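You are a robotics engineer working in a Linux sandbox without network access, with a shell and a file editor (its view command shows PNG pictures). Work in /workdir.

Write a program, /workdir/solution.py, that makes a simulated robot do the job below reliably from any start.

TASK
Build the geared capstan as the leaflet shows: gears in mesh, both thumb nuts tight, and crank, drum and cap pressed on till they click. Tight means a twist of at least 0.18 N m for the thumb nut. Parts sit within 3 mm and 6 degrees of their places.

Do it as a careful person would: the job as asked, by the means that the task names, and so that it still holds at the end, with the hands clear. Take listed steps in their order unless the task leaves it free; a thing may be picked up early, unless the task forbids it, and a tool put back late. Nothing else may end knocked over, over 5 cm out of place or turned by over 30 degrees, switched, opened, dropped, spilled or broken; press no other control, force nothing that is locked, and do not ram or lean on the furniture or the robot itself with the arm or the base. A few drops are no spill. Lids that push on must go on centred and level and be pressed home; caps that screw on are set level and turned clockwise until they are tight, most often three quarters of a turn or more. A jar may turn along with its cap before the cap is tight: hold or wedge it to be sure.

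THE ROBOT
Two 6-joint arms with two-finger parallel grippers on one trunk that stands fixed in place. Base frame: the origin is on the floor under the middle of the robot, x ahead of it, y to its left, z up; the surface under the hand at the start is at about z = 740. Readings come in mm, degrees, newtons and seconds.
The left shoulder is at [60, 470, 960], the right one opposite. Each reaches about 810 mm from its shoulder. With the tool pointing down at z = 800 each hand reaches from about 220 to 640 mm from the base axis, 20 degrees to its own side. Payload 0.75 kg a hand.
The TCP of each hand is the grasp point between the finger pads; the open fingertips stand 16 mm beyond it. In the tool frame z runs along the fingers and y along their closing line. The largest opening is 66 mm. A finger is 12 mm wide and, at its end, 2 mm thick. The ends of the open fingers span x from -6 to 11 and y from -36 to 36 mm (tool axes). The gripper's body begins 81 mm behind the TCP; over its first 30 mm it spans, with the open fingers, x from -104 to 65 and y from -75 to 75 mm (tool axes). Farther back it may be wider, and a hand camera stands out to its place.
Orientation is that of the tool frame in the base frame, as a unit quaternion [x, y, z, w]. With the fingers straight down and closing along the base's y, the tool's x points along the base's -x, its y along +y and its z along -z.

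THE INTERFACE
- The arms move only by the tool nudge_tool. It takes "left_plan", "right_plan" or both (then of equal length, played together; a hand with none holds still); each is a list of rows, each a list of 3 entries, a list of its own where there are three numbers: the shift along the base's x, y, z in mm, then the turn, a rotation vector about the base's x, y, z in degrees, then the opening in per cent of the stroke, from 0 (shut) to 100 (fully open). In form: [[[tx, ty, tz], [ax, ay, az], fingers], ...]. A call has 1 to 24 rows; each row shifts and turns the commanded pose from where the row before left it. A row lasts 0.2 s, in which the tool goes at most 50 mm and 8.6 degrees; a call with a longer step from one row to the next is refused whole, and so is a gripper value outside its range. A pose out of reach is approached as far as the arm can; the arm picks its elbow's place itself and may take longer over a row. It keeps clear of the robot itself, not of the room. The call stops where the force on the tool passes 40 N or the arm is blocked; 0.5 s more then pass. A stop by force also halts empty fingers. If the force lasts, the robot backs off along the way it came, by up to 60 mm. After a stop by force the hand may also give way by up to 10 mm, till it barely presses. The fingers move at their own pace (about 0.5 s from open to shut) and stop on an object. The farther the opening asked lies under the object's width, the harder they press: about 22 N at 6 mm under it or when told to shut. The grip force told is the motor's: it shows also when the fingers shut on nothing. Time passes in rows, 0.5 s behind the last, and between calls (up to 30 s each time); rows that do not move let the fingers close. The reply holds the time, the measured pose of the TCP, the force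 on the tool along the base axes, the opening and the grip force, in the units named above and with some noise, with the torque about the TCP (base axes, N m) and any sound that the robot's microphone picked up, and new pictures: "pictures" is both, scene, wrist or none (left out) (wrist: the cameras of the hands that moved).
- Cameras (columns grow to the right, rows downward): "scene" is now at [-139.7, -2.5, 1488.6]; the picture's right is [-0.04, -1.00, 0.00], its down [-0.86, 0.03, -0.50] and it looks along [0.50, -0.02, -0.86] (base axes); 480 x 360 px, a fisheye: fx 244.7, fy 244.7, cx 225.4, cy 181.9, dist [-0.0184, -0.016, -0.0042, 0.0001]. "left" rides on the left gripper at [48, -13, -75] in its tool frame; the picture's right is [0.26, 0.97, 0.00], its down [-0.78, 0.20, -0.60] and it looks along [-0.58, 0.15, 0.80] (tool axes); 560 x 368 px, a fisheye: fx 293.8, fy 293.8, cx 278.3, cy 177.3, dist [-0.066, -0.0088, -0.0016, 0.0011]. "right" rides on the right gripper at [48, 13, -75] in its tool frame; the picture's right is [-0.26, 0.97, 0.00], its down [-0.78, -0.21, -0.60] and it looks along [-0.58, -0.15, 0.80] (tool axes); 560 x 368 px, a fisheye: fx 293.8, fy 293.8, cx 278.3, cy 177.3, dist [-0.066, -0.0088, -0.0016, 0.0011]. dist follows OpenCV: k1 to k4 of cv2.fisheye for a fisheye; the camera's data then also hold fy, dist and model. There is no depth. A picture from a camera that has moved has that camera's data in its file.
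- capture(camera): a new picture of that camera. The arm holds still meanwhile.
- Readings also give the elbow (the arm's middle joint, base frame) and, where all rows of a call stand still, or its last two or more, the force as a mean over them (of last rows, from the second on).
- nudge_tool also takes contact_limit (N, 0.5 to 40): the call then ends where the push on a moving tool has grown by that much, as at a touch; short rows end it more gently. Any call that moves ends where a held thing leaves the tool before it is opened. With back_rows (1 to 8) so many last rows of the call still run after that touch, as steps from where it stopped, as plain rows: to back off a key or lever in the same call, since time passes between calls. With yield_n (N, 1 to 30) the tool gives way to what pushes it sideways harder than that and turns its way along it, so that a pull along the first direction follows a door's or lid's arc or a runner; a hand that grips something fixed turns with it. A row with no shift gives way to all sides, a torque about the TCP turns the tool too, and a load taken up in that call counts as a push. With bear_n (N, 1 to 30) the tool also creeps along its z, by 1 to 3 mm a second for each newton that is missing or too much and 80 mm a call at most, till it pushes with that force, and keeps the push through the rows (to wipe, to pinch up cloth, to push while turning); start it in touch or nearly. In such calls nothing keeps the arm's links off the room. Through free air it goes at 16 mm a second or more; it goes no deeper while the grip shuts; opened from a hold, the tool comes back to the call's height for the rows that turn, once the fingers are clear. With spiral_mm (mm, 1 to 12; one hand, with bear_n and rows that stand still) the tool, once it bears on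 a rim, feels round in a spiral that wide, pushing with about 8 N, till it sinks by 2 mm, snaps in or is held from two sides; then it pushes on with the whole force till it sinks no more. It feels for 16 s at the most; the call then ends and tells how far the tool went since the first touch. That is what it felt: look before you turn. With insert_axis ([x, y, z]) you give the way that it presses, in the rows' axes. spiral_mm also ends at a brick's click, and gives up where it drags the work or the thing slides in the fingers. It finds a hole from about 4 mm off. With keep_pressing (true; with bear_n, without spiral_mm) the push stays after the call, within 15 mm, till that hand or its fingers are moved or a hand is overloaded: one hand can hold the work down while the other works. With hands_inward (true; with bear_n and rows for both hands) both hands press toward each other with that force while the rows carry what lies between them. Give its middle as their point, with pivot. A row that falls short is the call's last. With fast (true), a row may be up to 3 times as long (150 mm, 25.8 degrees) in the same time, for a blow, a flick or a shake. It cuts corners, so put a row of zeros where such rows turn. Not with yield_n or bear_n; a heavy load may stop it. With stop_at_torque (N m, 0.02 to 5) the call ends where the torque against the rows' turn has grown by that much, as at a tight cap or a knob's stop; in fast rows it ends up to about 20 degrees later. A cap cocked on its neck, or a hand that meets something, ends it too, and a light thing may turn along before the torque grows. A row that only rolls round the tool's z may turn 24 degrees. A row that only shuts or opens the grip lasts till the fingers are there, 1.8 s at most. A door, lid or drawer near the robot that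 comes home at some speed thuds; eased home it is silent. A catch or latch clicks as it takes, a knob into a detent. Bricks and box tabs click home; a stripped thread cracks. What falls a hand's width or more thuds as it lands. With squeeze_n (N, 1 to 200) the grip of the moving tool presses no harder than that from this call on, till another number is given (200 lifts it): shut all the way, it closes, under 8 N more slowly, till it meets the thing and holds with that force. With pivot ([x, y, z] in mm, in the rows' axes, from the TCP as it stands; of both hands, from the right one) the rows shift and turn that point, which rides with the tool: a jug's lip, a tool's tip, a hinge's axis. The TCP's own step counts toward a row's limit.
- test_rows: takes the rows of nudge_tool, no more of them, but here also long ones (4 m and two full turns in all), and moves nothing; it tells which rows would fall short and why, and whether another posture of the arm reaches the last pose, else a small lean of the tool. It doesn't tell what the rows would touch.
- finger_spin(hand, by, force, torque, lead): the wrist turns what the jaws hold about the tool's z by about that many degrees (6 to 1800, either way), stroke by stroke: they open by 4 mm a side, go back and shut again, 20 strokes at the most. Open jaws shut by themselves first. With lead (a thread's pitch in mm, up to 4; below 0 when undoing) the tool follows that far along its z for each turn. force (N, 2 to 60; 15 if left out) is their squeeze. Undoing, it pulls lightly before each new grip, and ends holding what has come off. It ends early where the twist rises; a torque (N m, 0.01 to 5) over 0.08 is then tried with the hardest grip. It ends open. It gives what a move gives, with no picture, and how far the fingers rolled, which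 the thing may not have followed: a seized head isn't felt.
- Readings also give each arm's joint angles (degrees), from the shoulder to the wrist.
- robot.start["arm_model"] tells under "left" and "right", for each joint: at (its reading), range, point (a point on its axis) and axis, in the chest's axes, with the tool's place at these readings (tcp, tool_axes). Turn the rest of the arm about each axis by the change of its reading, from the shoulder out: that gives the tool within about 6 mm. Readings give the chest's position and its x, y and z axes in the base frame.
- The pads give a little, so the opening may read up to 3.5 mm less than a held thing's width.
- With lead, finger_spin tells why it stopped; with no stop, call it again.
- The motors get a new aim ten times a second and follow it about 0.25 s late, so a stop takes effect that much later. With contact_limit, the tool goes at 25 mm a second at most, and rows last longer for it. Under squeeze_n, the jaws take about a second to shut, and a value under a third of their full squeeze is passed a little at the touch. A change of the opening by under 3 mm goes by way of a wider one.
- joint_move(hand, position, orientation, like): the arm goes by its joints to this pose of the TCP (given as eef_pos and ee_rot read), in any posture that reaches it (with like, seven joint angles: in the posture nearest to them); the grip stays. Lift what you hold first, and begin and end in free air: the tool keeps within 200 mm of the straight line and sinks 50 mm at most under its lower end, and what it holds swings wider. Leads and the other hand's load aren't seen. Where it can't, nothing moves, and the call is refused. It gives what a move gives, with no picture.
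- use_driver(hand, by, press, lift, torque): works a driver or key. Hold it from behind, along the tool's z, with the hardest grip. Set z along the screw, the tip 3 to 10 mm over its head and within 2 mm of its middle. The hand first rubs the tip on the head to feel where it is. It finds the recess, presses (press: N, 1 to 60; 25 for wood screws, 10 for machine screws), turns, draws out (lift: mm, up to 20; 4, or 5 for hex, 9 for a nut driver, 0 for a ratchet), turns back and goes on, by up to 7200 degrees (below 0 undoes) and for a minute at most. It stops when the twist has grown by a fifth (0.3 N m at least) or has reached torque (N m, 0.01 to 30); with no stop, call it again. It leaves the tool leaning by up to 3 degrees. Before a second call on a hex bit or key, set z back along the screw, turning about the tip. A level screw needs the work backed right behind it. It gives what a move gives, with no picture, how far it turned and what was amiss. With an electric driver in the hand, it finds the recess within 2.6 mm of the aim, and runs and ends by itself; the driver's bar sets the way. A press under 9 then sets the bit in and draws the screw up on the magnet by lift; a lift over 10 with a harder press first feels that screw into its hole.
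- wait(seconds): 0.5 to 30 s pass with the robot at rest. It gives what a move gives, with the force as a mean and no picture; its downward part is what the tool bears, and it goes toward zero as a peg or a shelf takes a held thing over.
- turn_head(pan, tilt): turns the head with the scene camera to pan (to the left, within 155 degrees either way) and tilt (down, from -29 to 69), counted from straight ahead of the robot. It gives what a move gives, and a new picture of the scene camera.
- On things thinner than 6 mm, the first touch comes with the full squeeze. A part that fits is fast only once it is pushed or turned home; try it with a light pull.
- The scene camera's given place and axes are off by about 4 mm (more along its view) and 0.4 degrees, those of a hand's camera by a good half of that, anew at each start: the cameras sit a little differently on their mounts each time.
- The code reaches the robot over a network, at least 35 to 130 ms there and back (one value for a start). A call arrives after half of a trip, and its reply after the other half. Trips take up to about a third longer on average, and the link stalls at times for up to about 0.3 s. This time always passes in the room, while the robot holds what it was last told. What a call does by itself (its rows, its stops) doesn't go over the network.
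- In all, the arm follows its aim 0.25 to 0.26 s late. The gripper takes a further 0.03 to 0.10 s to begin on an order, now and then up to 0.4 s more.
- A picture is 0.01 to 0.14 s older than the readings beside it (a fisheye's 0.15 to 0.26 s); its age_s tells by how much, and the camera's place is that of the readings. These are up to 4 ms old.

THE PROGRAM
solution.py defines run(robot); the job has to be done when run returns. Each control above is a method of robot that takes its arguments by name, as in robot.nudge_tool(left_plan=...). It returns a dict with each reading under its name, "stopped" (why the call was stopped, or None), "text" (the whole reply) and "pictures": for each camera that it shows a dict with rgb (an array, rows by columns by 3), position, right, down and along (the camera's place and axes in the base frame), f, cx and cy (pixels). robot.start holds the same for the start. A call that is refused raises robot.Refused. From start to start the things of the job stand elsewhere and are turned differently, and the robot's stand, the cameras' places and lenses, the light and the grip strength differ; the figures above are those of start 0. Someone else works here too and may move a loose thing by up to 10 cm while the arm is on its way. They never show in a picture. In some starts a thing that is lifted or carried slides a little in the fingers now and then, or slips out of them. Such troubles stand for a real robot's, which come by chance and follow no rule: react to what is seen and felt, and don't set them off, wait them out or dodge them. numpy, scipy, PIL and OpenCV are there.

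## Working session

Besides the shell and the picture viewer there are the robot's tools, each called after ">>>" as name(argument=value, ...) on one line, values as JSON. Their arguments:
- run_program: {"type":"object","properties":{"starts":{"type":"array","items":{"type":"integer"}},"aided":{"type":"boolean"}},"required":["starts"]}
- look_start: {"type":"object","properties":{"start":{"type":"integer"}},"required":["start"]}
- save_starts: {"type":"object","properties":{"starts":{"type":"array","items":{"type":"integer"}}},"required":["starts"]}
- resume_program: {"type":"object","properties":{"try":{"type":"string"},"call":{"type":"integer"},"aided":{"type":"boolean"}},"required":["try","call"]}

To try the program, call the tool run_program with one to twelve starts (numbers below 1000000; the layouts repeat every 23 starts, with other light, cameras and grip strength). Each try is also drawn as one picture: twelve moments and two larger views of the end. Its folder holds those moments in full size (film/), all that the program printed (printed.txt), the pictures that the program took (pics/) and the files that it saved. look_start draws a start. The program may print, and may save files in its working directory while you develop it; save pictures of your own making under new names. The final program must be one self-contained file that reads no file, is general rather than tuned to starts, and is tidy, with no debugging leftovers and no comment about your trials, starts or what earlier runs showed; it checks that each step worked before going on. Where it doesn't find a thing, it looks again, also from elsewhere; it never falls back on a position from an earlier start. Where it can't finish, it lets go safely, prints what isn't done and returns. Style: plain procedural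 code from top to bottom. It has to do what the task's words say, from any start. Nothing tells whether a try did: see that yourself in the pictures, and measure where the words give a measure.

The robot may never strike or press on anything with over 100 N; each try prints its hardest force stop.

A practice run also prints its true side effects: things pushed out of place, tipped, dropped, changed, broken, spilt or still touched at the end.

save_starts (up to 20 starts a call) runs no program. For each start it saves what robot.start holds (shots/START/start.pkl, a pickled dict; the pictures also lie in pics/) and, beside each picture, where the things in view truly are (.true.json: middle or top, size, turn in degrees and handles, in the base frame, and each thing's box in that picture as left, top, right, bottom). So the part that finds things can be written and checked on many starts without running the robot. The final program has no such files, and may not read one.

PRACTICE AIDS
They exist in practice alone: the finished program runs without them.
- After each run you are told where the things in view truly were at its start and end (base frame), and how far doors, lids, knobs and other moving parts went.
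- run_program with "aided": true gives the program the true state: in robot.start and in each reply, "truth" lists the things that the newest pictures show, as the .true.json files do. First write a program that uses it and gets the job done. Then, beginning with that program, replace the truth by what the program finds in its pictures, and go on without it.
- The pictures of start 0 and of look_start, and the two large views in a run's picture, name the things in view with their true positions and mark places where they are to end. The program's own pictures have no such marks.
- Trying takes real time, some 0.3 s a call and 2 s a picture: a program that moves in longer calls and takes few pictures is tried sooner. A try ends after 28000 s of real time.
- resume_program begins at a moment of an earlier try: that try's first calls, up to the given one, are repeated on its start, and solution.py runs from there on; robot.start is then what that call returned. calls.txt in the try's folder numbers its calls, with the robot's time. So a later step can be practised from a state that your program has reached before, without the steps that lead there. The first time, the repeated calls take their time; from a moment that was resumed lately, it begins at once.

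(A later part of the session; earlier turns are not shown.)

```bash
cd /workdir; ls; ls src dev runs; wc -l src/*.py dev/*.py; cat dev/build.sh; grep -v ' cal ' runs/013_start0/notes.txt | head -100
```

```text
__pycache__
dev
pics
runs
shots
solution.py
src
start0
dev:
a.py
ba1.pkl
ba1.py
build.sh
cam.py
cover.py
dv.py
edge0.py
exp1.py
exp2.py
exp3.py
exp4.py
exp5.py
explib.py
fing.pkl
fing0.py
fing1.py
fing2.py
fing3.py
fric.py
fric2.py
fric3.py
fric4.py
hid1.py
kin.py
lay.py
ld.py
mont.py
plot.py
prof0.py
prof1.py
prof2.py
recal.py
show.py
sol.py
t1.py
t2.py
tools_layout.py
v.png
v2.png
x_close.py
x_common.py
x_ins.py
x_survey.py

runs:
002_start1
004_start0
005_start9
006_start10
006_start13
006_start8
007_start9
008_start6
009_start0
009_start6
010_start2
010_start9
011_start2
011_start9
012_start0
013_start0

src:
10_head.py
20_arm.py
30_shapes.py
40_sight.py
45_travel.py
50_calibrate.py
60_measure.py
70_handling.py
80_build.py
    99 src/10_head.py
   193 src/20_arm.py
    97 src/30_shapes.py
   224 src/40_sight.py
    97 src/45_travel.py
   118 src/50_calibrate.py
    53 src/60_measure.py
   193 src/70_handling.py
   100 src/80_build.py
     3 dev/a.py
    89 dev/ba1.py
    23 dev/cam.py
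    16 dev/cover.py
    13 dev/dv.py
    14 dev/edge0.py
    16 dev/exp1.py
    42 dev/exp2.py
    23 dev/exp3.py
    17 dev/exp4.py
    13 dev/exp5.py
    70 dev/explib.py
    18 dev/fing0.py
    44 dev/fing1.py
    40 dev/fing2.py
    42 dev/fing3.py
    28 dev/fric.py
    25 dev/fric2.py
    15 dev/fric3.py
    16 dev/fric4.py
    18 dev/hid1.py
    37 dev/kin.py
    15 dev/lay.py
    11 dev/ld.py
    13 dev/mont.py
    10 dev/plot.py
    25 dev/prof0.py
    63 dev/prof1.py
    29 dev/prof2.py
    39 dev/recal.py
    17 dev/show.py
  1174 dev/sol.py
    19 dev/t1.py
    35 dev/t2.py
    17 dev/tools_layout.py
    41 dev/x_close.py
    73 dev/x_common.py
    33 dev/x_ins.py
    51 dev/x_survey.py
  3461 total
#!/bin/bash
# usage: build.sh [extra files appended]  -> solution.py ; also dev/sol.py (library only)
cd /workdir
cat src/*.py > dev/sol.py
cat src/*.py "$@" > solution.py
python3 -m py_compile solution.py
[33] checkpoint
[33] drag 3.62 [-32.58  15.87   0.  ]
[38] dragging [ 3.28  5.15 -0.2 ] 5.8
[43] view plate 0.93 [-5.21 -0.06  0.07  0.05  0.15  3.45]
[43] ===== short spacer
[46] hover short spacer 0.92 [-0.49 -1.94 -0.15]
[49] at grasp short spacer 0.89 [-0.03  0.03 -0.31] [-1.02  0.16 -0.59 -0.07  0.52  0.23]
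[50] width 13.7
[54] held short spacer 0.85 [-0.16  0.04  0.34 -0.12  2.33  0.07]
[54] plate 0.94 556.03 [-0.4  -0.52 -0.98 -0.09  0.11  0.1 ]
[59] checkpoint
[59] lined t 114.7 [ -1.49 -16.89  52.48] F [-3.6, 4.1, -3.1] M [-0.09, -0.05, -0.12] w 13.7  []
[60] spiral t 127.3 [  0.2  -18.95  11.26] F [-5.3, 3.9, 1.2] M [-0.06, -0.11, -0.03] w 13.7 stopped in row 3 (left hand): it sank and bears again, or is held from two sides; the commanded pose ['the left tool went since the first touch: [-0.8, 0.6, -40.5]']
[61] ([424.0, 90.0, 758.0], [752.0, 763.0], 1, -97.0)
[62] open t 129.7 [419.38  89.78 768.68] F [-2.7, 2.4, 0.6] M [-0.02, -0.03, 0.0] w 26.6  []
[64] ([424.0, 90.0, 757.0], [752.0, 763.0], 0, -97.0)
[64] checkpoint
[64] ===== long spacer
[66] hover long spacer 0.93 [-4.18 -2.23 -0.25]
[73] at grasp long spacer 0.66 [-0.29  0.66  0.06] [-1.56  1.79 -4.58 -0.14  0.64  0.09]
[74] width 13.7
[77] held long spacer 0.83 [-0.39  0.09  1.7  -0.12  1.32  0.76]
[79] set down long spacer [545.64 229.43 738.47] 0.12 1
[83] hover long spacer 0.89 [-0.68 -1.23 -0.28]
[90] at grasp long spacer 0.89 [ 0.48  0.43 -0.48] [ 0.03  0.97  0.37 -0.12  0.13 -0.07]
[91] width 13.7
[95] held long spacer 0.74 [ 0.71 -0.16 -1.11 -0.14 -1.08 -0.14]
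[95] plate 0.94 416.26 [ 0.2   0.07 -0.21  0.13 -0.14  0.04]
[100] checkpoint
[100] lined t 180.4 [  0.4  -54.14  49.53] F [11.7, -12.2, -3.8] M [-0.13, 0.0, -0.1] w 13.7  []
[101] spiral t 189.6 [ -0.11 -54.89  40.09] F [-8.1, 9.7, 0.0] M [-0.18, -0.12, -0.03] w 13.7 stopped in row 3 (left hand): it sank and bears again, or is held from two sides; the commanded pose ['the left tool went since the first touch: [-1.8, 1.2, -8.5]']
[102] ([418.0, 54.0, 790.0], [778.0, 803.0], 9, -135.0)
[103] open t 191.8 [412.42  52.87 799.3 ] F [-6.8, 8.8, 0.1] M [-0.14, -0.02, -0.02] w 26.6  []
[105] ([417.0, 55.0, 763.0], [752.0, 774.0], 0, -144.0)
[105] checkpoint
[105] ===== pinion
[108] hover pinion 0.03 [  8.9  -16.58  -0.03]
[110] hover pinion 0.0 [1.02 3.   0.03]
[115] at grasp pinion 0.0 [ 0.8  -0.25  0.02] [-0.19  0.13 -0.53  0.1   0.03 -0.59]
[116] width 0.0
```

```bash
cd /workdir; cat src/10_head.py src/20_arm.py
```

```text
"""Builds the geared capstan from its loose parts, in the order of the leaflet.

The left arm builds; the right arm brings over what the left cannot reach.  Things are found and
measured by fitting their outlines to the hand cameras' pictures, and the same fits calibrate
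the arms, whose readings are some degrees off.  Lengths are in mm and angles in radians; a pose
is a 4 x 4 matrix in the base frame, and a thing's origin is the middle of its foot.
"""
from itertools import product
from types import SimpleNamespace as Record

import cv2
import numpy as np
from scipy.optimize import least_squares
from scipy.spatial import cKDTree
from scipy.spatial.transform import Rotation

DEG = np.pi / 180
TABLE = 740.0
UP = np.array([0.0, 0.0, 1.0])
X_AXIS, Y_AXIS = np.eye(3)[:2]


class Trouble(Exception):
    """A step did not work out."""


# ---------------------------------------------------------------- geometry

def turn(vector):
    """The rotation matrix of a rotation vector."""
    return cv2.Rodrigues(np.asarray(vector, float))[0]


def turn_vector(matrix):
    return Rotation.from_matrix(matrix).as_rotvec()


def pose(position=(0, 0, 0), rotation=np.eye(3)):
    result = np.eye(4)
    result[:3, :3], result[:3, 3] = rotation, position
    return result


def on_table(x, y, yaw=0.0):
    return pose((x, y, TABLE), turn(yaw * UP))


def inverse(frame):
    return pose(-frame[:3, :3].T @ frame[:3, 3], frame[:3, :3].T)


def carry(frame, points):
    """Points given in a frame, in the frame's parent."""
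    return np.asarray(points, float) @ frame[:3, :3].T + frame[:3, 3]


def nudged(frame, step):
    """The frame shifted by step[:3] and turned about its origin by step[3:]."""
    return pose(frame[:3, 3] + step[:3], turn(step[3:6]) @ frame[:3, :3])


def raised(frame, height):
    return pose(frame[:3, 3] + height * UP, frame[:3, :3])


def step_between(start, end):
    return np.r_[end[:3, 3] - start[:3, 3], turn_vector(end[:3, :3] @ start[:3, :3].T)]


def yaw_of(frame):
    return np.arctan2(frame[1, 0], frame[0, 0])


def tilt_of(frame):
    return np.arccos(np.clip(frame[2, 2], -1, 1))


def wrapped(angle, period=2 * np.pi):
    return (angle + period / 2) % period - period / 2


def length(vectors):
    return np.linalg.norm(vectors, axis=-1)


def unit(vectors):
    return vectors / (length(vectors)[..., None] + 1e-12)


def outward(angles):
    """Level unit vectors at these angles."""
    angles = np.asarray(angles, float)
    return np.stack([np.cos(angles), np.sin(angles), np.zeros_like(angles)], -1)


def tool_axes(yaw, lean=0.0):
    """Fingers down, the camera behind them looking along yaw, the tips leaning ahead."""
    return turn(yaw * UP) @ turn((np.pi - lean) * Y_AXIS)


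# ---------------------------------------------------------------- the arms

UPPER_ARM, FOREARM, HAND = 305.85, 300.0, 199.8
FULL_OPENING = 66.0
JOINT_LOW = np.array([-172, -85, -5, -60, -90, -170]) * DEG
JOINT_HIGH = np.array([172, 80.2, 160, 60, 122, 170]) * DEG
# An arm's errors: six joint offsets, the sag of shoulder, elbow and wrist, a shift of its base.
ERROR_MEAN = np.r_[np.zeros(6), 0.7 * DEG, 0, 0, 0, 0, 0]
ERROR_SPREAD = np.r_[np.array([2, 2, 2, 3.5, 3, 3, 0.4, 0.5, 0.3]) * DEG, 5, 5, 6]


def new_arm(name, start):
    side = 1 if name == "left" else -1
    model = start["arm_model"][name]
    camera_axes = np.array([[0.2561 * side, -0.776, -0.5764],
                            [0.9666, 0.2056 * side, 0.1526 * side],
                            [0.0, -0.5962, 0.8028]])
    arm = Record(name=name, side=side, error=ERROR_MEAN.copy(), lag=np.zeros(6), held=None, grip=None,
                 shoulder=np.round(np.add(model["point"][1], start["chest position"]), -1),
                 mount=pose((47.8, -12.8 * side, -74.8),
                            Rotation.from_matrix(camera_axes).as_matrix()),
                 mounts=[], opening=FULL_OPENING)
    arm.mount_as_built = arm.mount
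    read_arm(arm, start)
    return arm


def read_arm(arm, reply):
    reading = pose(reply[arm.name + "_eef_pos"],
                   Rotation.from_quat(reply[arm.name + "_ee_rot"]).as_matrix())
    arm.joints = joints_for(arm, reading)
    arm.width = reply[arm.name + "_width"]
    if arm.held:
        arm.held.frame = true_tool(arm) @ arm.grip


def chain(arm, joints):
    """The tool's pose, and a point and the axis of each joint."""
    rotation, axes, frames = np.eye(3), [], []
    for angle, axis in zip(joints, (UP, Y_AXIS, Y_AXIS, UP, Y_AXIS, UP)):
        axes.append(rotation @ axis)
        rotation = rotation @ turn(angle * axis)
        frames.append(rotation)
    elbow = arm.shoulder + UPPER_ARM * frames[1][:, 2]
    wrist = elbow + FOREARM * frames[2][:, 2]
    points = np.array([arm.shoulder, arm.shoulder, elbow, wrist, wrist, wrist])
    return pose(wrist + HAND * rotation[:, 2], rotation), points, np.array(axes)


def joints_for(arm, tool):
    """Joint angles, elbow up, for a tool pose; the arm is stretched if that is too far."""
    wrist = tool[:3, 3] - HAND * tool[:3, 2] - arm.shoulder
    cosine = (wrist @ wrist - UPPER_ARM ** 2 - FOREARM ** 2) / (2 * UPPER_ARM * FOREARM)
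    bend = np.arccos(np.clip(cosine, -1, 1))
    waist = np.arctan2(wrist[1], wrist[0])
    lift = (np.arctan2(length(wrist[:2]), wrist[2])
            - np.arctan2(FOREARM * np.sin(bend), UPPER_ARM + FOREARM * cosine))
    rest = (turn(waist * UP) @ turn((lift + bend) * Y_AXIS)).T @ tool[:3, :3]
    twist = wrapped(np.arctan2(rest[1, 2], rest[0, 2]), np.pi)
    rest = turn(-twist * UP) @ rest
    return np.array([waist, lift, bend, twist, np.arctan2(rest[0, 2], rest[2, 2]),
                     np.arctan2(rest[1, 0], rest[1, 1])])


def offset_terms(joints):
    """How each joint's true angle depends on the first nine errors."""
    upper = np.sin(joints[1])
    fore = np.sin(joints[1] + joints[2])
    hand = np.sin(joints[1] + joints[2] + joints[4])
    terms = np.eye(6, 9)
    terms[1, 6], terms[2, 7], terms[4, 8] = 0.7 * upper + 0.4 * fore, fore, hand
    return terms


def true_tool(arm, joints=None):
    """Where the tool truly is at these joint readings."""
    joints = arm.joints if joints is None else joints
    tool = chain(arm, joints + offset_terms(joints) @ arm.error[:9])[0]
    tool[:3, 3] += arm.error[9:]
    return tool


def readings_for(arm, tool):
    """The joint readings at which the tool truly has this pose."""
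    joints = joints_for(arm, pose(tool[:3, 3] - arm.error[9:], tool[:3, :3]))
    return joints - offset_terms(joints - arm.error[:6]) @ arm.error[:9]


def reaches(arm, tool, least_bend=18 * DEG):
    joints = readings_for(arm, tool)
    return (np.all(joints > JOINT_LOW) and np.all(joints < JOINT_HIGH)
            and min(joints[2], joints[2] + arm.error[2]) > least_bend)


def joint_effects(points, axes, about):
    """Shift of a point on the tool, and the tool's turn, for each joint's turn."""
    return np.vstack([np.cross(axes, about - points).T, axes.T])


def friction_band(joints):
    """How far each joint's command must lead before the joint follows."""
    load = 0.7 * np.sin(joints[1]) + 0.4 * np.sin(joints[1] + joints[2])
    return np.array([0.2, 0.1 + 0.6 * load, 0.45, 0.15, 0.2, 0.25]) * DEG


# ---------------------------------------------------------------- motion

def call(job, control, **arguments):
    """Uses one of the robot's controls and takes in its readings."""
    try:
        reply = getattr(job.robot, control)(**arguments)
    except job.robot.Refused as refusal:
        raise Trouble(f"the robot refused {control}: {refusal}") from refusal
    if "clock" in reply:
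        for arm in job.arms:
            read_arm(arm, reply)
    job.log(control, arguments, reply)
    return reply


def row(arm, step=np.zeros(6)):
    return [step[:3].tolist(), (step[3:] / DEG).tolist(), 100 * arm.opening / FULL_OPENING]


def play(job, arm, rows, **options):
    """Plays the rows, in as many calls as they need, up to a stop."""
    for first in range(0, len(rows), 24):
        reply = call(job, "nudge_tool", **{arm.name + "_plan": rows[first:first + 24]}, **options)
        if reply["stopped"]:
            break
    return reply


def steer(job, arm, path, touching=False, **options):
    """Moves through a list of joint readings, leading each joint by its friction.

    The lag is how far the command is ahead of the joints.  In free air, what is more than
    friction is put down to the arm's droop; in touch, it is what presses and is kept in mind.
    """
    last, lag, rows = arm.joints, arm.lag, []
    command = chain(arm, last + lag)[0]
    for joints in path:
        band = friction_band(joints)
        lag = np.clip(lag + (joints - last) * band / (0.03 * DEG), -band, band)
        aim = chain(arm, joints + lag)[0]
        step = step_between(command, aim)
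        count = int(max(length(step[:3]) / 45, length(step[3:]) / (8.4 * DEG))) + 1
        rows += [row(arm, step / count)] * count
        command, last = aim, joints
    reply = play(job, arm, rows, **options)
    arm.lag = last + lag - arm.joints
    if reply["stopped"] or not touching:
        arm.lag = np.clip(arm.lag, -band, band)
    if reply["stopped"] and not touching:
        raise Trouble(f"the {arm.name} arm was stopped: {reply['stopped']}")
    return reply


def line(arm, start, end, stride):
    """Joint readings along a straight line between two true poses."""
    step = step_between(start, end)
    count = int(max(length(step[:3]) / stride, length(step[3:]) / (7.5 * DEG))) + 1
    return [readings_for(arm, nudged(start, step * (index + 1) / count)) for index in range(count)]


def move(job, arm, goal, stride=25, **options):
    return steer(job, arm, line(arm, true_tool(arm), goal, stride), **options)


def settle(job, arm, goal, point=(0, 0, 0), within=(1, 1, 0.9), tries=4):
    """Works a point of the tool to its place in the goal, within (aside, up, degrees)."""
    for _ in range(tries):
        tool = true_tool(arm)
        miss = np.r_[carry(goal, point) - carry(tool, point), step_between(tool, goal)[3:]]
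        if (length(miss[:2]) < within[0] and abs(miss[2]) < within[1]
                and length(miss[3:]) < within[2] * DEG):
            return True
        _, points, axes = chain(arm, arm.joints + arm.error[:6])
        effects = joint_effects(points, axes, carry(tool, point))
        weights = np.r_[np.array([1, 1, 0.5]) / 0.3, np.full(3, 2 / (within[2] * DEG))]
        step = np.linalg.solve(effects, miss)
        free = np.abs(step) > np.r_[0.02, 0.02, 0.04, np.full(3, 0.4 * within[2])] * DEG
        step = np.zeros(6)
        step[free] = np.linalg.lstsq(effects[:, free] * weights[:, None], miss * weights)[0]
        steer(job, arm, [arm.joints + 0.9 * step])
    return False


def set_opening(job, arm, opening, **options):
    arm.opening = float(np.clip(opening, 0, FULL_OPENING))
    return play(job, arm, [row(arm)] * 2, **options)
```

```bash
cd /workdir; cat src/30_shapes.py src/40_sight.py src/45_travel.py
```

```text
# ---------------------------------------------------------------- shapes

def solid(rings, rim=False, boxy=False):
    """A solid from its level outlines, foot first; with rim, its top stands out from its side.

    Its columns (middle, half sides, rounding, top) stand for it when clearance is reckoned.
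    """
    fine, columns = [rings[0]], []
    for low, high in zip(rings, rings[1:]):
        count = int(np.ceil((high[0, 2] - low[0, 2]) / 1.5))
        fine += list(np.linspace(low, high, max(count, 1) + 1)[1:])
        both = np.vstack([low, high])[:, :2]
        half = np.ptp(both, axis=0) / 2
        if count:
            columns.append([*(both.min(axis=0) + half), *(half * boxy), half.max() * (not boxy),
                            high[0, 2]])
    rings = np.array(fine)
    ahead = np.roll(rings, -1, axis=1)
    return Record(rings=rings, ahead=ahead, middles=(rings[:-1] + ahead[1:]) / 2, rim=rim,
                  normals=np.cross(ahead[1:] - rings[:-1], rings[1:] - ahead[:-1]), columns=columns)


def turned(*profile, at=(0, 0), rim=False):
    """A round solid from (radius, height) or, for a gear's rim, (radius, height, teeth)."""
    toothed = any(len(level) > 2 for level in profile)
    sides = 192 if toothed else 48 if profile[0][0] > 5 else 24
    angles = np.arange(sides) * 2 * np.pi / sides
    rings = []
    for radius, height, *teeth in profile:
        cut = np.zeros(sides)
        if teeth:
            pitch = 2 * np.pi / teeth[0]
            cut = np.interp(np.abs(wrapped(angles, pitch)) / pitch, *TOOTH)
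        rings.append(outward(angles) * (radius - cut)[:, None] + [*at, height])
    return solid(rings, rim)


def hole(radius, height, y=0):
    return turned((radius, height), at=(0, y), rim=True)


def block(*profile, slant=0, rim=False):
    """A solid from rectangles (half x, half y, height), which may move along x with height."""
    corners = np.array([[1, -1, 0], [1, 1, 0], [-1, 1, 0], [-1, -1, 0], [1, -1, 0]])
    square = np.vstack([np.linspace(start, end, count, endpoint=False)
                        for start, end, count in zip(corners, corners[1:], (80, 24, 80, 24))])
    return solid([square * [half_x, half_y, 0] + [slant * height, 0, height]
                  for half_x, half_y, height in profile], rim, True)


def silhouette(shape, eye):
    """Middles and vectors of the edges that part a shape's front from its back."""
    middles, vectors = [], []
    for piece in shape:
        facing = (np.sum((eye - piece.middles) * piece.normals, axis=-1) > 0).astype(int)
        top = np.full(piece.rings.shape[1], int(eye[2] > piece.rings[-1, 0, 2]))
        level = np.diff(np.vstack([0 * top, facing, top]), axis=0)
        if piece.rim:
            level[-1] = top
        upright = np.roll(facing, 1, axis=1) - facing
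        for sense, start, end in ((level, piece.rings, piece.ahead),
                                  (upright, piece.rings[:-1], piece.rings[1:])):
            edge = sense != 0
            middles.append((start[edge] + end[edge]) / 2)
            vectors.append((end[edge] - start[edge]) * sense[edge][:, None])
    return np.vstack(middles), np.vstack(vectors)


TOOTH = (0.1, 0.3), (0, 4.1)
PLATE_TOP = 12.0
PINS = {100: 69.5, 54: 47.3, 18: 52.3, -18: 52.3, -54: 47.3, -100: 69.5}
WHEEL = (25.6, 0, 24), (25.6, 8.5, 24)
DOUBLE_GEAR = [turned(*WHEEL, (13.6, 8.5, 12), (13.6, 20.5, 12)), hole(2.95, 20.5)]
SHAPES = {
    "bedplate": [block((42, 120, 3.4), (42, 120, 10.2), (40.2, 118.2, PLATE_TOP))] + [
        turned((2.85, PLATE_TOP), (2.85, top - 1), (2.2, top), at=(0, y))
        for y, top in PINS.items()],
    "leaflet": [block(*((97 - z / 4, 210, z) for z in np.linspace(0, 265, 14)), slant=0.25)],
    "short spacer": [turned((7.4, 0), (7.4, 11), rim=True), hole(2.95, 11)],
    "long spacer": [turned((7.4, 0), (7.4, 22), rim=True), hole(2.95, 22)],
    "pinion": [turned((13.6, 0, 12), (13.6, 8.7, 12), (7.8, 8.7), (7.8, 43.5), (3.8, 43.5),
                      (3.8, 51.8), (2.8, 52.8))],
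    "blue gear": DOUBLE_GEAR,
    "yellow gear": DOUBLE_GEAR,
    "output gear": [turned(*WHEEL, (7.8, 8.5), (7.8, 21.3), (3.8, 21.3), (3.8, 29.8), (2.8, 30.8))],
    "pillar": [turned((7.8, 0), (7.8, 33.7)), hole(2.95, 33.7)],
    "bridge bar": [block((15, 116, 0), (15, 116, 8.8), rim=True)] + [
        hole(8.6 if abs(y) == 54 else 3.55, 8.8, y) for y in PINS],
    "thumb nut": [turned((12.5, 0), (13, 1), (13, 13.8)), hole(3.1, 13.8)],
    "crank": [turned((19.8, 0), (19.8, 11.4)),
              turned((4, 11.4), (5.7, 26.4), (3.7, 29), at=(12.8, 0))],
    "drum": [turned((18.9, 0), (18.9, 9), (11.3, 14), (11.3, 25), (16.85, 29.7), (16.85, 38),
                    (2.95, 38), (2.95, 45), (2.2, 46))],
    "cap": [turned((11, 0), (11, 4.5), (10.2, 8.5), (8, 12), (4.6, 14.5), (1, 15.5))],
}


# ---------------------------------------------------------------- pictures

# A finger in the tool frame, y counted from its pad: convex pieces, and edges that stand out.
FINGER = [np.array(corners) for corners in (
    [[7, 0, 16], [-1.7, 0, 16], [8.2, 2.3, 16], [-1.7, 2.3, 16], [20.3, 28.3, -44.3],
     [8, 2, -39.3], [-26, 6.9, -51.3], [-26, 28, -51.3], [17, 5, -49.3]],
    [[x, y, z] for y in (8.4, 23) for x, z in ((24.8, -61.7), (29.6, -59.7), (31.6, -54.9),
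                                                (29.6, -50.1), (24.8, -48.1), (8, -44.3))],
    [[-26, 6.9, -51.3], [-26, 28, -51.3], [26.2, 8.4, -59.3], [26.2, 23, -59.3],
     [26.2, 8.4, -84], [26.2, 23, -84], [-26, 26.7, -74.3], [-26, 23, -74.3]])]
FINGER_EDGES = [((6.37, 0.27, 16.15), (-1.73, 0.18, 16.0), 0.2, 0.8),
                ((-1.73, 0.18, 16.0), (-26.04, 6.93, -51.3), 0.05, 0.8),
                ((20.26, 28.27, -44.3), (8.2, 2.29, 15.7), 0.5, 0.9)]


def new_view(picture, frame):
    """A picture from a camera with this pose; blind marks the pixels that show nothing."""
    image = cv2.GaussianBlur(picture["rgb"].astype(np.float32), (0, 0), 0.7)
    middle = np.array([picture["cx"], picture["cy"]])
    rows, columns = np.indices(image.shape[:2])
    blind = np.hypot(columns - middle[0], rows - middle[1]) > 0.95 * picture["f"]
    blind[:3] = blind[-3:] = blind[:, :3] = blind[:, -3:] = True
    return Record(image=image, frame=frame, focal=picture["f"], middle=middle, blind=blind,
                  bending=np.r_[picture["dist"][::-1], 1])


def hand_view(arm, picture):
    view = new_view(picture, true_tool(arm) @ arm.mount)
    view.arm, view.joints, view.rim = arm, arm.joints, view.blind
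    view.gap = max(arm.width, 0)
    mask_fingers(view)
    return view


def mask_fingers(view):
    mask = np.zeros(view.rim.shape, np.uint8)
    for piece, side in product(FINGER, (-1, 1)):
        points = carry(inverse(view.arm.mount), (piece + [0, view.gap / 2, 0]) * [1, side, 1])
        points[:, 2] = np.maximum(points[:, 2], 0.5)
        flat = (points[:, :2] / points[:, 2:]).astype(np.float32)
        hull = points[cv2.convexHull(flat, returnPoints=False)[:, 0]]
        border = np.linspace(hull, np.roll(hull, -1, axis=0), 8, endpoint=False, axis=1)
        fill(mask, through_lens(view, border.reshape(-1, 3)), 1)
    view.blind = view.rim | (cv2.dilate(mask, np.ones((7, 7), np.uint8)) > 0)


def through_lens(view, points):
    off_axis = np.hypot(points[..., 0], points[..., 1]) + 1e-9
    angle = np.arctan2(off_axis, points[..., 2])
    bent = np.polyval(view.bending, np.minimum(angle, 1.3) ** 2) * angle
    return points[..., :2] * (view.focal * bent / off_axis)[..., None] + view.middle


def project(view, points):
    return through_lens(view, (points - view.frame[:3, 3]) @ view.frame[:3, :3])


def at_height(view, pixels, height):
    """Where the rays of these pixels meet a level plane; far off if they do not."""
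    flat = (np.asarray(pixels, float) - view.middle) / view.focal
    angle = bent = length(flat)
    for _ in range(6):
        angle = bent / np.polyval(view.bending, np.minimum(angle, 1.3) ** 2)
    rays = np.concatenate([unit(flat) * np.sin(angle)[..., None], np.cos(angle)[..., None]], -1)
    rays = rays @ view.frame[:3, :3].T
    eye = view.frame[:3, 3]
    return eye + rays * ((height - eye[2]) / np.minimum(rays[..., 2:], -1e-3))


def fill(canvas, pixels, value):
    cv2.fillPoly(canvas, [np.round(pixels * 8).astype(np.int32)], value, cv2.LINE_8, 3)


def pick(layer, pixels):
    """A layer's values at the nearest pixels."""
    columns, rows = np.moveaxis(np.round(pixels).astype(int), -1, 0)
    return layer[np.clip(rows, 0, layer.shape[0] - 1), np.clip(columns, 0, layer.shape[1] - 1)]


def height_map(view, things):
    """For each pixel, the height at which its ray first meets one of the things."""
    rings = []
    for thing in things:
        for piece in SHAPES[thing.name]:
            points = carry(thing.frame, piece.rings)
            rings += zip(points[..., 2].mean(axis=1), project(view, points))
    heights = np.full(view.blind.shape, -np.inf, np.float32)
    for height, pixels in sorted(rings, key=lambda ring: ring[0]):
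        if height < view.frame[2, 3]:
            fill(heights, pixels, height)
    return heights


def edge_pixels(view, points, vectors):
    """Pixels, outward normals and lengths of edges in the picture."""
    pixels = project(view, points)
    along = (project(view, points + 0.1 * vectors) - pixels) * 10
    return pixels, unit(along[:, ::-1] * [-1, 1]), length(along)


def seen_from(view, frame):
    return Record(**{**vars(view), "frame": frame})


def outline(view, thing, cover=None):
    """The thing's edges that show, in its own frame; cover is the height map of the others."""
    local = seen_from(view, inverse(thing.frame) @ view.frame)
    points, vectors = silhouette(SHAPES[thing.name], local.frame[:3, 3])
    pixels, normals, lengths = edge_pixels(local, points, vectors)
    own = height_map(local, [Record(name=thing.name, frame=pose())])
    shows = (lengths > 0.05) & (pick(own, pixels + 2 * normals) < points[:, 2] + 0.5)
    if cover is not None:
        shows &= (np.maximum(pick(cover, pixels + 2 * normals), pick(cover, pixels - 2 * normals))
                  < carry(thing.frame, points)[:, 2] + 1.5)
    return points[shows], vectors[shows]


def finger_outline(gap):
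    points, vectors = [], []
    for (start, end, first, last), side in product(FINGER_EDGES, (-1, 1)):
        start, end = (np.array([start, end]) + [0, gap / 2, 0]) * [1, side, 1]
        count = int(length(end - start) * (last - first) / 1.5)
        points.append(start + np.linspace(first, last, count)[:, None] * (end - start))
        vectors.append(np.tile(1.5 * side * unit(end - start), (count, 1)))
    return np.vstack(points), np.vstack(vectors)


# ---------------------------------------------------------------- fitting outlines

def find_edges(view, pixels, normals, window, contrast=None):
    """How far along each normal the clearest edge lies, and how clear it is from 0 to 1."""
    steps = np.arange(-window - 1.5, window + 1.6, 0.5)
    colours = 0
    for aside in (-0.7, 0.7):
        start = pixels + aside * normals[:, ::-1] * [-1, 1]
        where = (start[:, None] + normals[:, None] * steps[:, None]).astype(np.float32)
        colours = colours + cv2.remap(view.image, where, None, cv2.INTER_LINEAR,
                                      borderMode=cv2.BORDER_REPLICATE) / 2
    slopes = (colours[:, 4:] - colours[:, :-4]) / 2
    slopes = length(slopes) if contrast is None else slopes @ contrast
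    before, here, after = slopes[:, :-2], slopes[:, 1:-1], slopes[:, 2:]
    offsets = steps[3:-3] + 0.25 * (before - after) / np.minimum(before - 2 * here + after, -1e-6)
    clearness = np.clip(1 - 4 / np.maximum(here, 1e-6), 0, 1) * (here >= np.maximum(before, after))
    best = np.arange(len(pixels)), np.argmax(clearness * here / (1 + (steps[3:-3] / window) ** 2), 1)
    return np.where(clearness[best] > 0, offsets[best], 0), clearness[best]


def pixel_effects(view, points, normals, origin):
    """How each edge moves along its normal as the thing shifts, and turns about the origin."""
    pixels = project(view, points)
    shifts = np.stack([np.sum((project(view, points + 0.01 * axis) - pixels) * normals, 1) * 100
                       for axis in np.eye(3)], 1)
    return np.hstack([shifts, np.cross(points - origin, shifts)])


def fit_edges(view, frame, edges_at, expected, covariance, windows, blind, contrast=None):
    """Draws a frame's edges onto those of the picture, with a prior about the expected frame.

    A seventh unknown is how much the picture swells the outline.  The result tells the frame,
    the share of the edges in sight that was found, their length, and the picture's evidence.
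    """
    prior = np.diag(np.r_[np.zeros(6), 1 / 0.25 ** 2])
    prior[:6, :6] = np.linalg.inv(covariance)
    swell = 0.0
    for window in windows:
        points, vectors = edges_at(frame)
        pixels, normals, lengths = edge_pixels(view, carry(frame, points), vectors @ frame[:3, :3].T)
        free = ~(pick(blind, pixels + 2 * normals) | pick(blind, pixels - 2 * normals))
        if free.sum() < 6:
            return Record(frame=frame, found=0.0, extent=0.0)
        points, pixels, normals, lengths = points[free], pixels[free], normals[free], lengths[free]
        offsets, clearness = find_edges(view, pixels, normals, window, contrast)
        seen = pixels + offsets[:, None] * normals
        worth = clearness * ~pick(blind, seen) * np.minimum(lengths, 6) / 6 / 0.35 ** 2
        for tolerance in np.maximum(np.array([0.5, 0.3, 0.2, 0.2]) * window, 0.5):
            placed = carry(frame, points)
            misses = np.sum((seen - project(view, placed)) * normals, 1) - swell
            effects = np.c_[pixel_effects(view, placed, normals, frame[:3, 3]), np.ones(len(seen))]
            weighted = effects.T * worth / (1 + (misses / tolerance) ** 2) ** 2
            evidence, pull = weighted @ effects, weighted @ misses
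            step = np.linalg.solve(evidence + prior,
                                   pull - prior @ np.r_[step_between(expected, frame), swell])
            frame, swell = nudged(frame, step), swell + step[6]
    hits = (np.abs(misses) < 0.9) & (clearness > 0.2)
    return Record(frame=frame, found=np.average(hits, weights=lengths), extent=lengths.sum(),
                  evidence=evidence[:6, :6], swell=swell, misses=misses, seen=seen, hits=hits)


def edge_layers(view, blur):
    """For eight directions, how much each pixel looks like an edge with that normal."""
    image = cv2.GaussianBlur(view.image, (0, 0), blur)
    right, down = (cv2.Sobel(image, cv2.CV_32F, *order, scale=(1 + blur) / 12)
                   for order in ((1, 0), (0, 1)))
    whole = np.sum(right ** 2 + down ** 2, -1)
    layers = []
    for across, up, _ in outward(np.arange(8) * np.pi / 8):
        part = np.sum((float(across) * right + float(up) * down) ** 2, -1)
        layers.append((part / (whole + 1e-3)) ** 3 * part / (part + 60))
    layers = np.stack(layers, -1)
    layers[view.blind] = 0.25
    return layers


def search(view, thing, layers, reach, stride, turns=(0,), cover=None):
    """The level shift and turn of the thing whose outline meets the most edges, and its score."""
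    ticks = np.arange(-(reach // stride), reach // stride + 1) * stride
    shifts = np.array([(x, y, 0) for x in ticks for y in ticks if np.hypot(x, y) <= reach])
    best = -1, thing.frame
    for angle in turns:
        frame = nudged(thing.frame, np.r_[0, 0, 0, angle * UP])
        points, vectors = outline(view, Record(name=thing.name, frame=frame), cover)
        if len(points) < 6:
            continue
        points = carry(frame, points)
        _, normals, lengths = edge_pixels(view, points, vectors @ frame[:3, :3].T)
        chosen = np.searchsorted(np.cumsum(lengths), np.linspace(0, lengths.sum(), 82)[1:-1])
        heading = np.round(np.arctan2(*normals[chosen].T[::-1]) * 8 / np.pi).astype(int) % 8
        values = pick(layers, project(view, points[chosen] + shifts[:, None]))
        scores = values[:, np.arange(len(chosen)), heading].mean(axis=1)
        if scores.max() > best[0]:
            best = scores.max(), nudged(frame, np.r_[shifts[scores.argmax()], 0, 0, 0])
    return best


# ---------------------------------------------------------------- keeping clear

# The hand behind its fingers, as boxes in the left tool's frame: rail, cameras and wrist.
HAND_BOXES = [((-30, -76, -112), (30, 76, -80)), ((-105, -27, -145), (-30, 27, -92)),
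              ((30, -28, -102), (66, 2, -73)), ((-34, -34, -230), (34, 34, -112))]
BODY_POINTS = np.array([point for low, high in HAND_BOXES for point in product(*(
    np.linspace(a, b, int((b - a) / step) + 2) for a, b, step in zip(low, high, (16, 16, 40))))])
FINGER_POINTS = np.vstack([np.linspace(FINGER[0][a], FINGER[0][b], 12) for a, b in
                           ((0, 8), (1, 6), (2, 4), (3, 7), (2, 7), (4, 7))] + FINGER[1:])


def hand_points(arm, opening, holding=True):
    """Points all over the hand and what it holds, in the tool frame."""
    finger = FINGER_POINTS + [0, opening / 2, 0]
    points = [finger, finger * [1, -1, 1], BODY_POINTS * [1, arm.side, 1]]
    if arm.held and holding:
        points.append(carry(arm.grip, skin(arm.held)))
    return np.vstack(points)


def skin(thing):
    """Points around a thing, in its own frame."""
    rings = SHAPES[thing.name][0].rings
    return rings[::6, ::max(rings.shape[1] // 50, 2)].reshape(-1, 3)


def obstacles(job, *except_for):
    """The columns of all that stands about: middle, heading, half sides, rounding and top."""
    columns = [(x, y, 1, 0, 0, 0, radius, TABLE + height) for x, y, radius, height in job.clutter]
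    carried = [arm.held for arm in job.arms]
    for thing in job.things:
        if thing.frame is None or any(thing is other for other in (*except_for, *carried)):
            continue
        for piece in SHAPES[thing.name]:
            for x, y, *size, top in piece.columns:
                middle = carry(thing.frame, [x, y, top])
                columns.append((*middle[:2], *unit(thing.frame[:2, 0]), *size, middle[2]))
    columns = np.array(columns)
    for thing in except_for:
        columns = columns[length(columns[:, :2] - thing.frame[:2, 3]) > 1]
    return columns


def clearance(points, columns, most=30):
    """The least distance from the points to the columns."""
    low, high = points.min(axis=0), points.max(axis=0)
    gaps = length(np.maximum(np.maximum(low[:2] - columns[:, :2], columns[:, :2] - high[:2]), 0))
    near = np.maximum(gaps - length(columns[:, 4:6]) - columns[:, 6], low[2] - columns[:, 7]) < most
    x, y, cosine, sine, half_x, half_y, rounding, top = columns[near].T[..., None]
    x, y = points[:, 0] - x, points[:, 1] - y
    aside = np.hypot(np.maximum(np.abs(cosine * x + sine * y) - half_x, 0),
                     np.maximum(np.abs(cosine * y - sine * x) - half_y, 0)) - rounding
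    return np.maximum(aside, points[:, 2] - top).min(initial=most)


def drawn_in(arm, tool, height, distance):
    """The pose at another height, this much nearer to the shoulder, or more to be in reach."""
    inward = unit(np.r_[arm.shoulder[:2] - tool[:2, 3], 0])
    for shift in np.arange(distance, distance + 200, 8):
        result = pose(np.r_[tool[:2, 3], height] + shift * inward, tool[:3, :3])
        if reaches(arm, result):
            break
    return result


def travel(job, arm, goal):
    """Takes the tool up, across and down to a true pose, on the lowest way that is clear."""
    start, columns = true_tool(arm), obstacles(job)
    points = hand_points(arm, max(arm.width, arm.opening))
    ends = [clearance(carry(tool, points), columns) for tool in (start, goal)]
    ways = []
    for distance, rise in product((0, 70, 140), (110, 150, 200, 260, 320)):
        height = max(TABLE + rise, min(start[2, 3], goal[2, 3]))
        up, over = (drawn_in(arm, tool, max(height, tool[2, 3]), distance) for tool in (start, goal))
        first, last = readings_for(arm, up), readings_for(arm, over)
        count = int(np.max(np.abs(last - first) / [4, 4, 6, 6, 6, 7.5]) / DEG) + 1
        legs = (line(arm, start, up, 25), list(np.linspace(first, last, count + 1)[1:]),
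                line(arm, over, goal, 25))
        needs = min(ends[0] - 3, 15), min(min(ends) + 10, 22), min(ends[1] - 3, 15)
        spare = min(clearance(carry(true_tool(arm, joints), points), columns) - need
                    for leg, need in zip(legs, needs) for joints in leg)
        ways.append((spare, sum(legs, [])))
        if spare >= 0:
            break
    spare, path = max(ways, key=lambda way: way[0])
    if spare < -8:
        raise Trouble(f"the {arm.name} arm finds no clear way")
    steer(job, arm, path)


def park(job, arm):
    """Takes the hand to its own side, out of the other's way and of the head camera's view."""
    goal = pose(arm.shoulder + [210, -30 * arm.side, 70], tool_axes(0))
    if length(step_between(true_tool(arm), goal)[:3]) > 40:
        travel(job, arm, goal)
```

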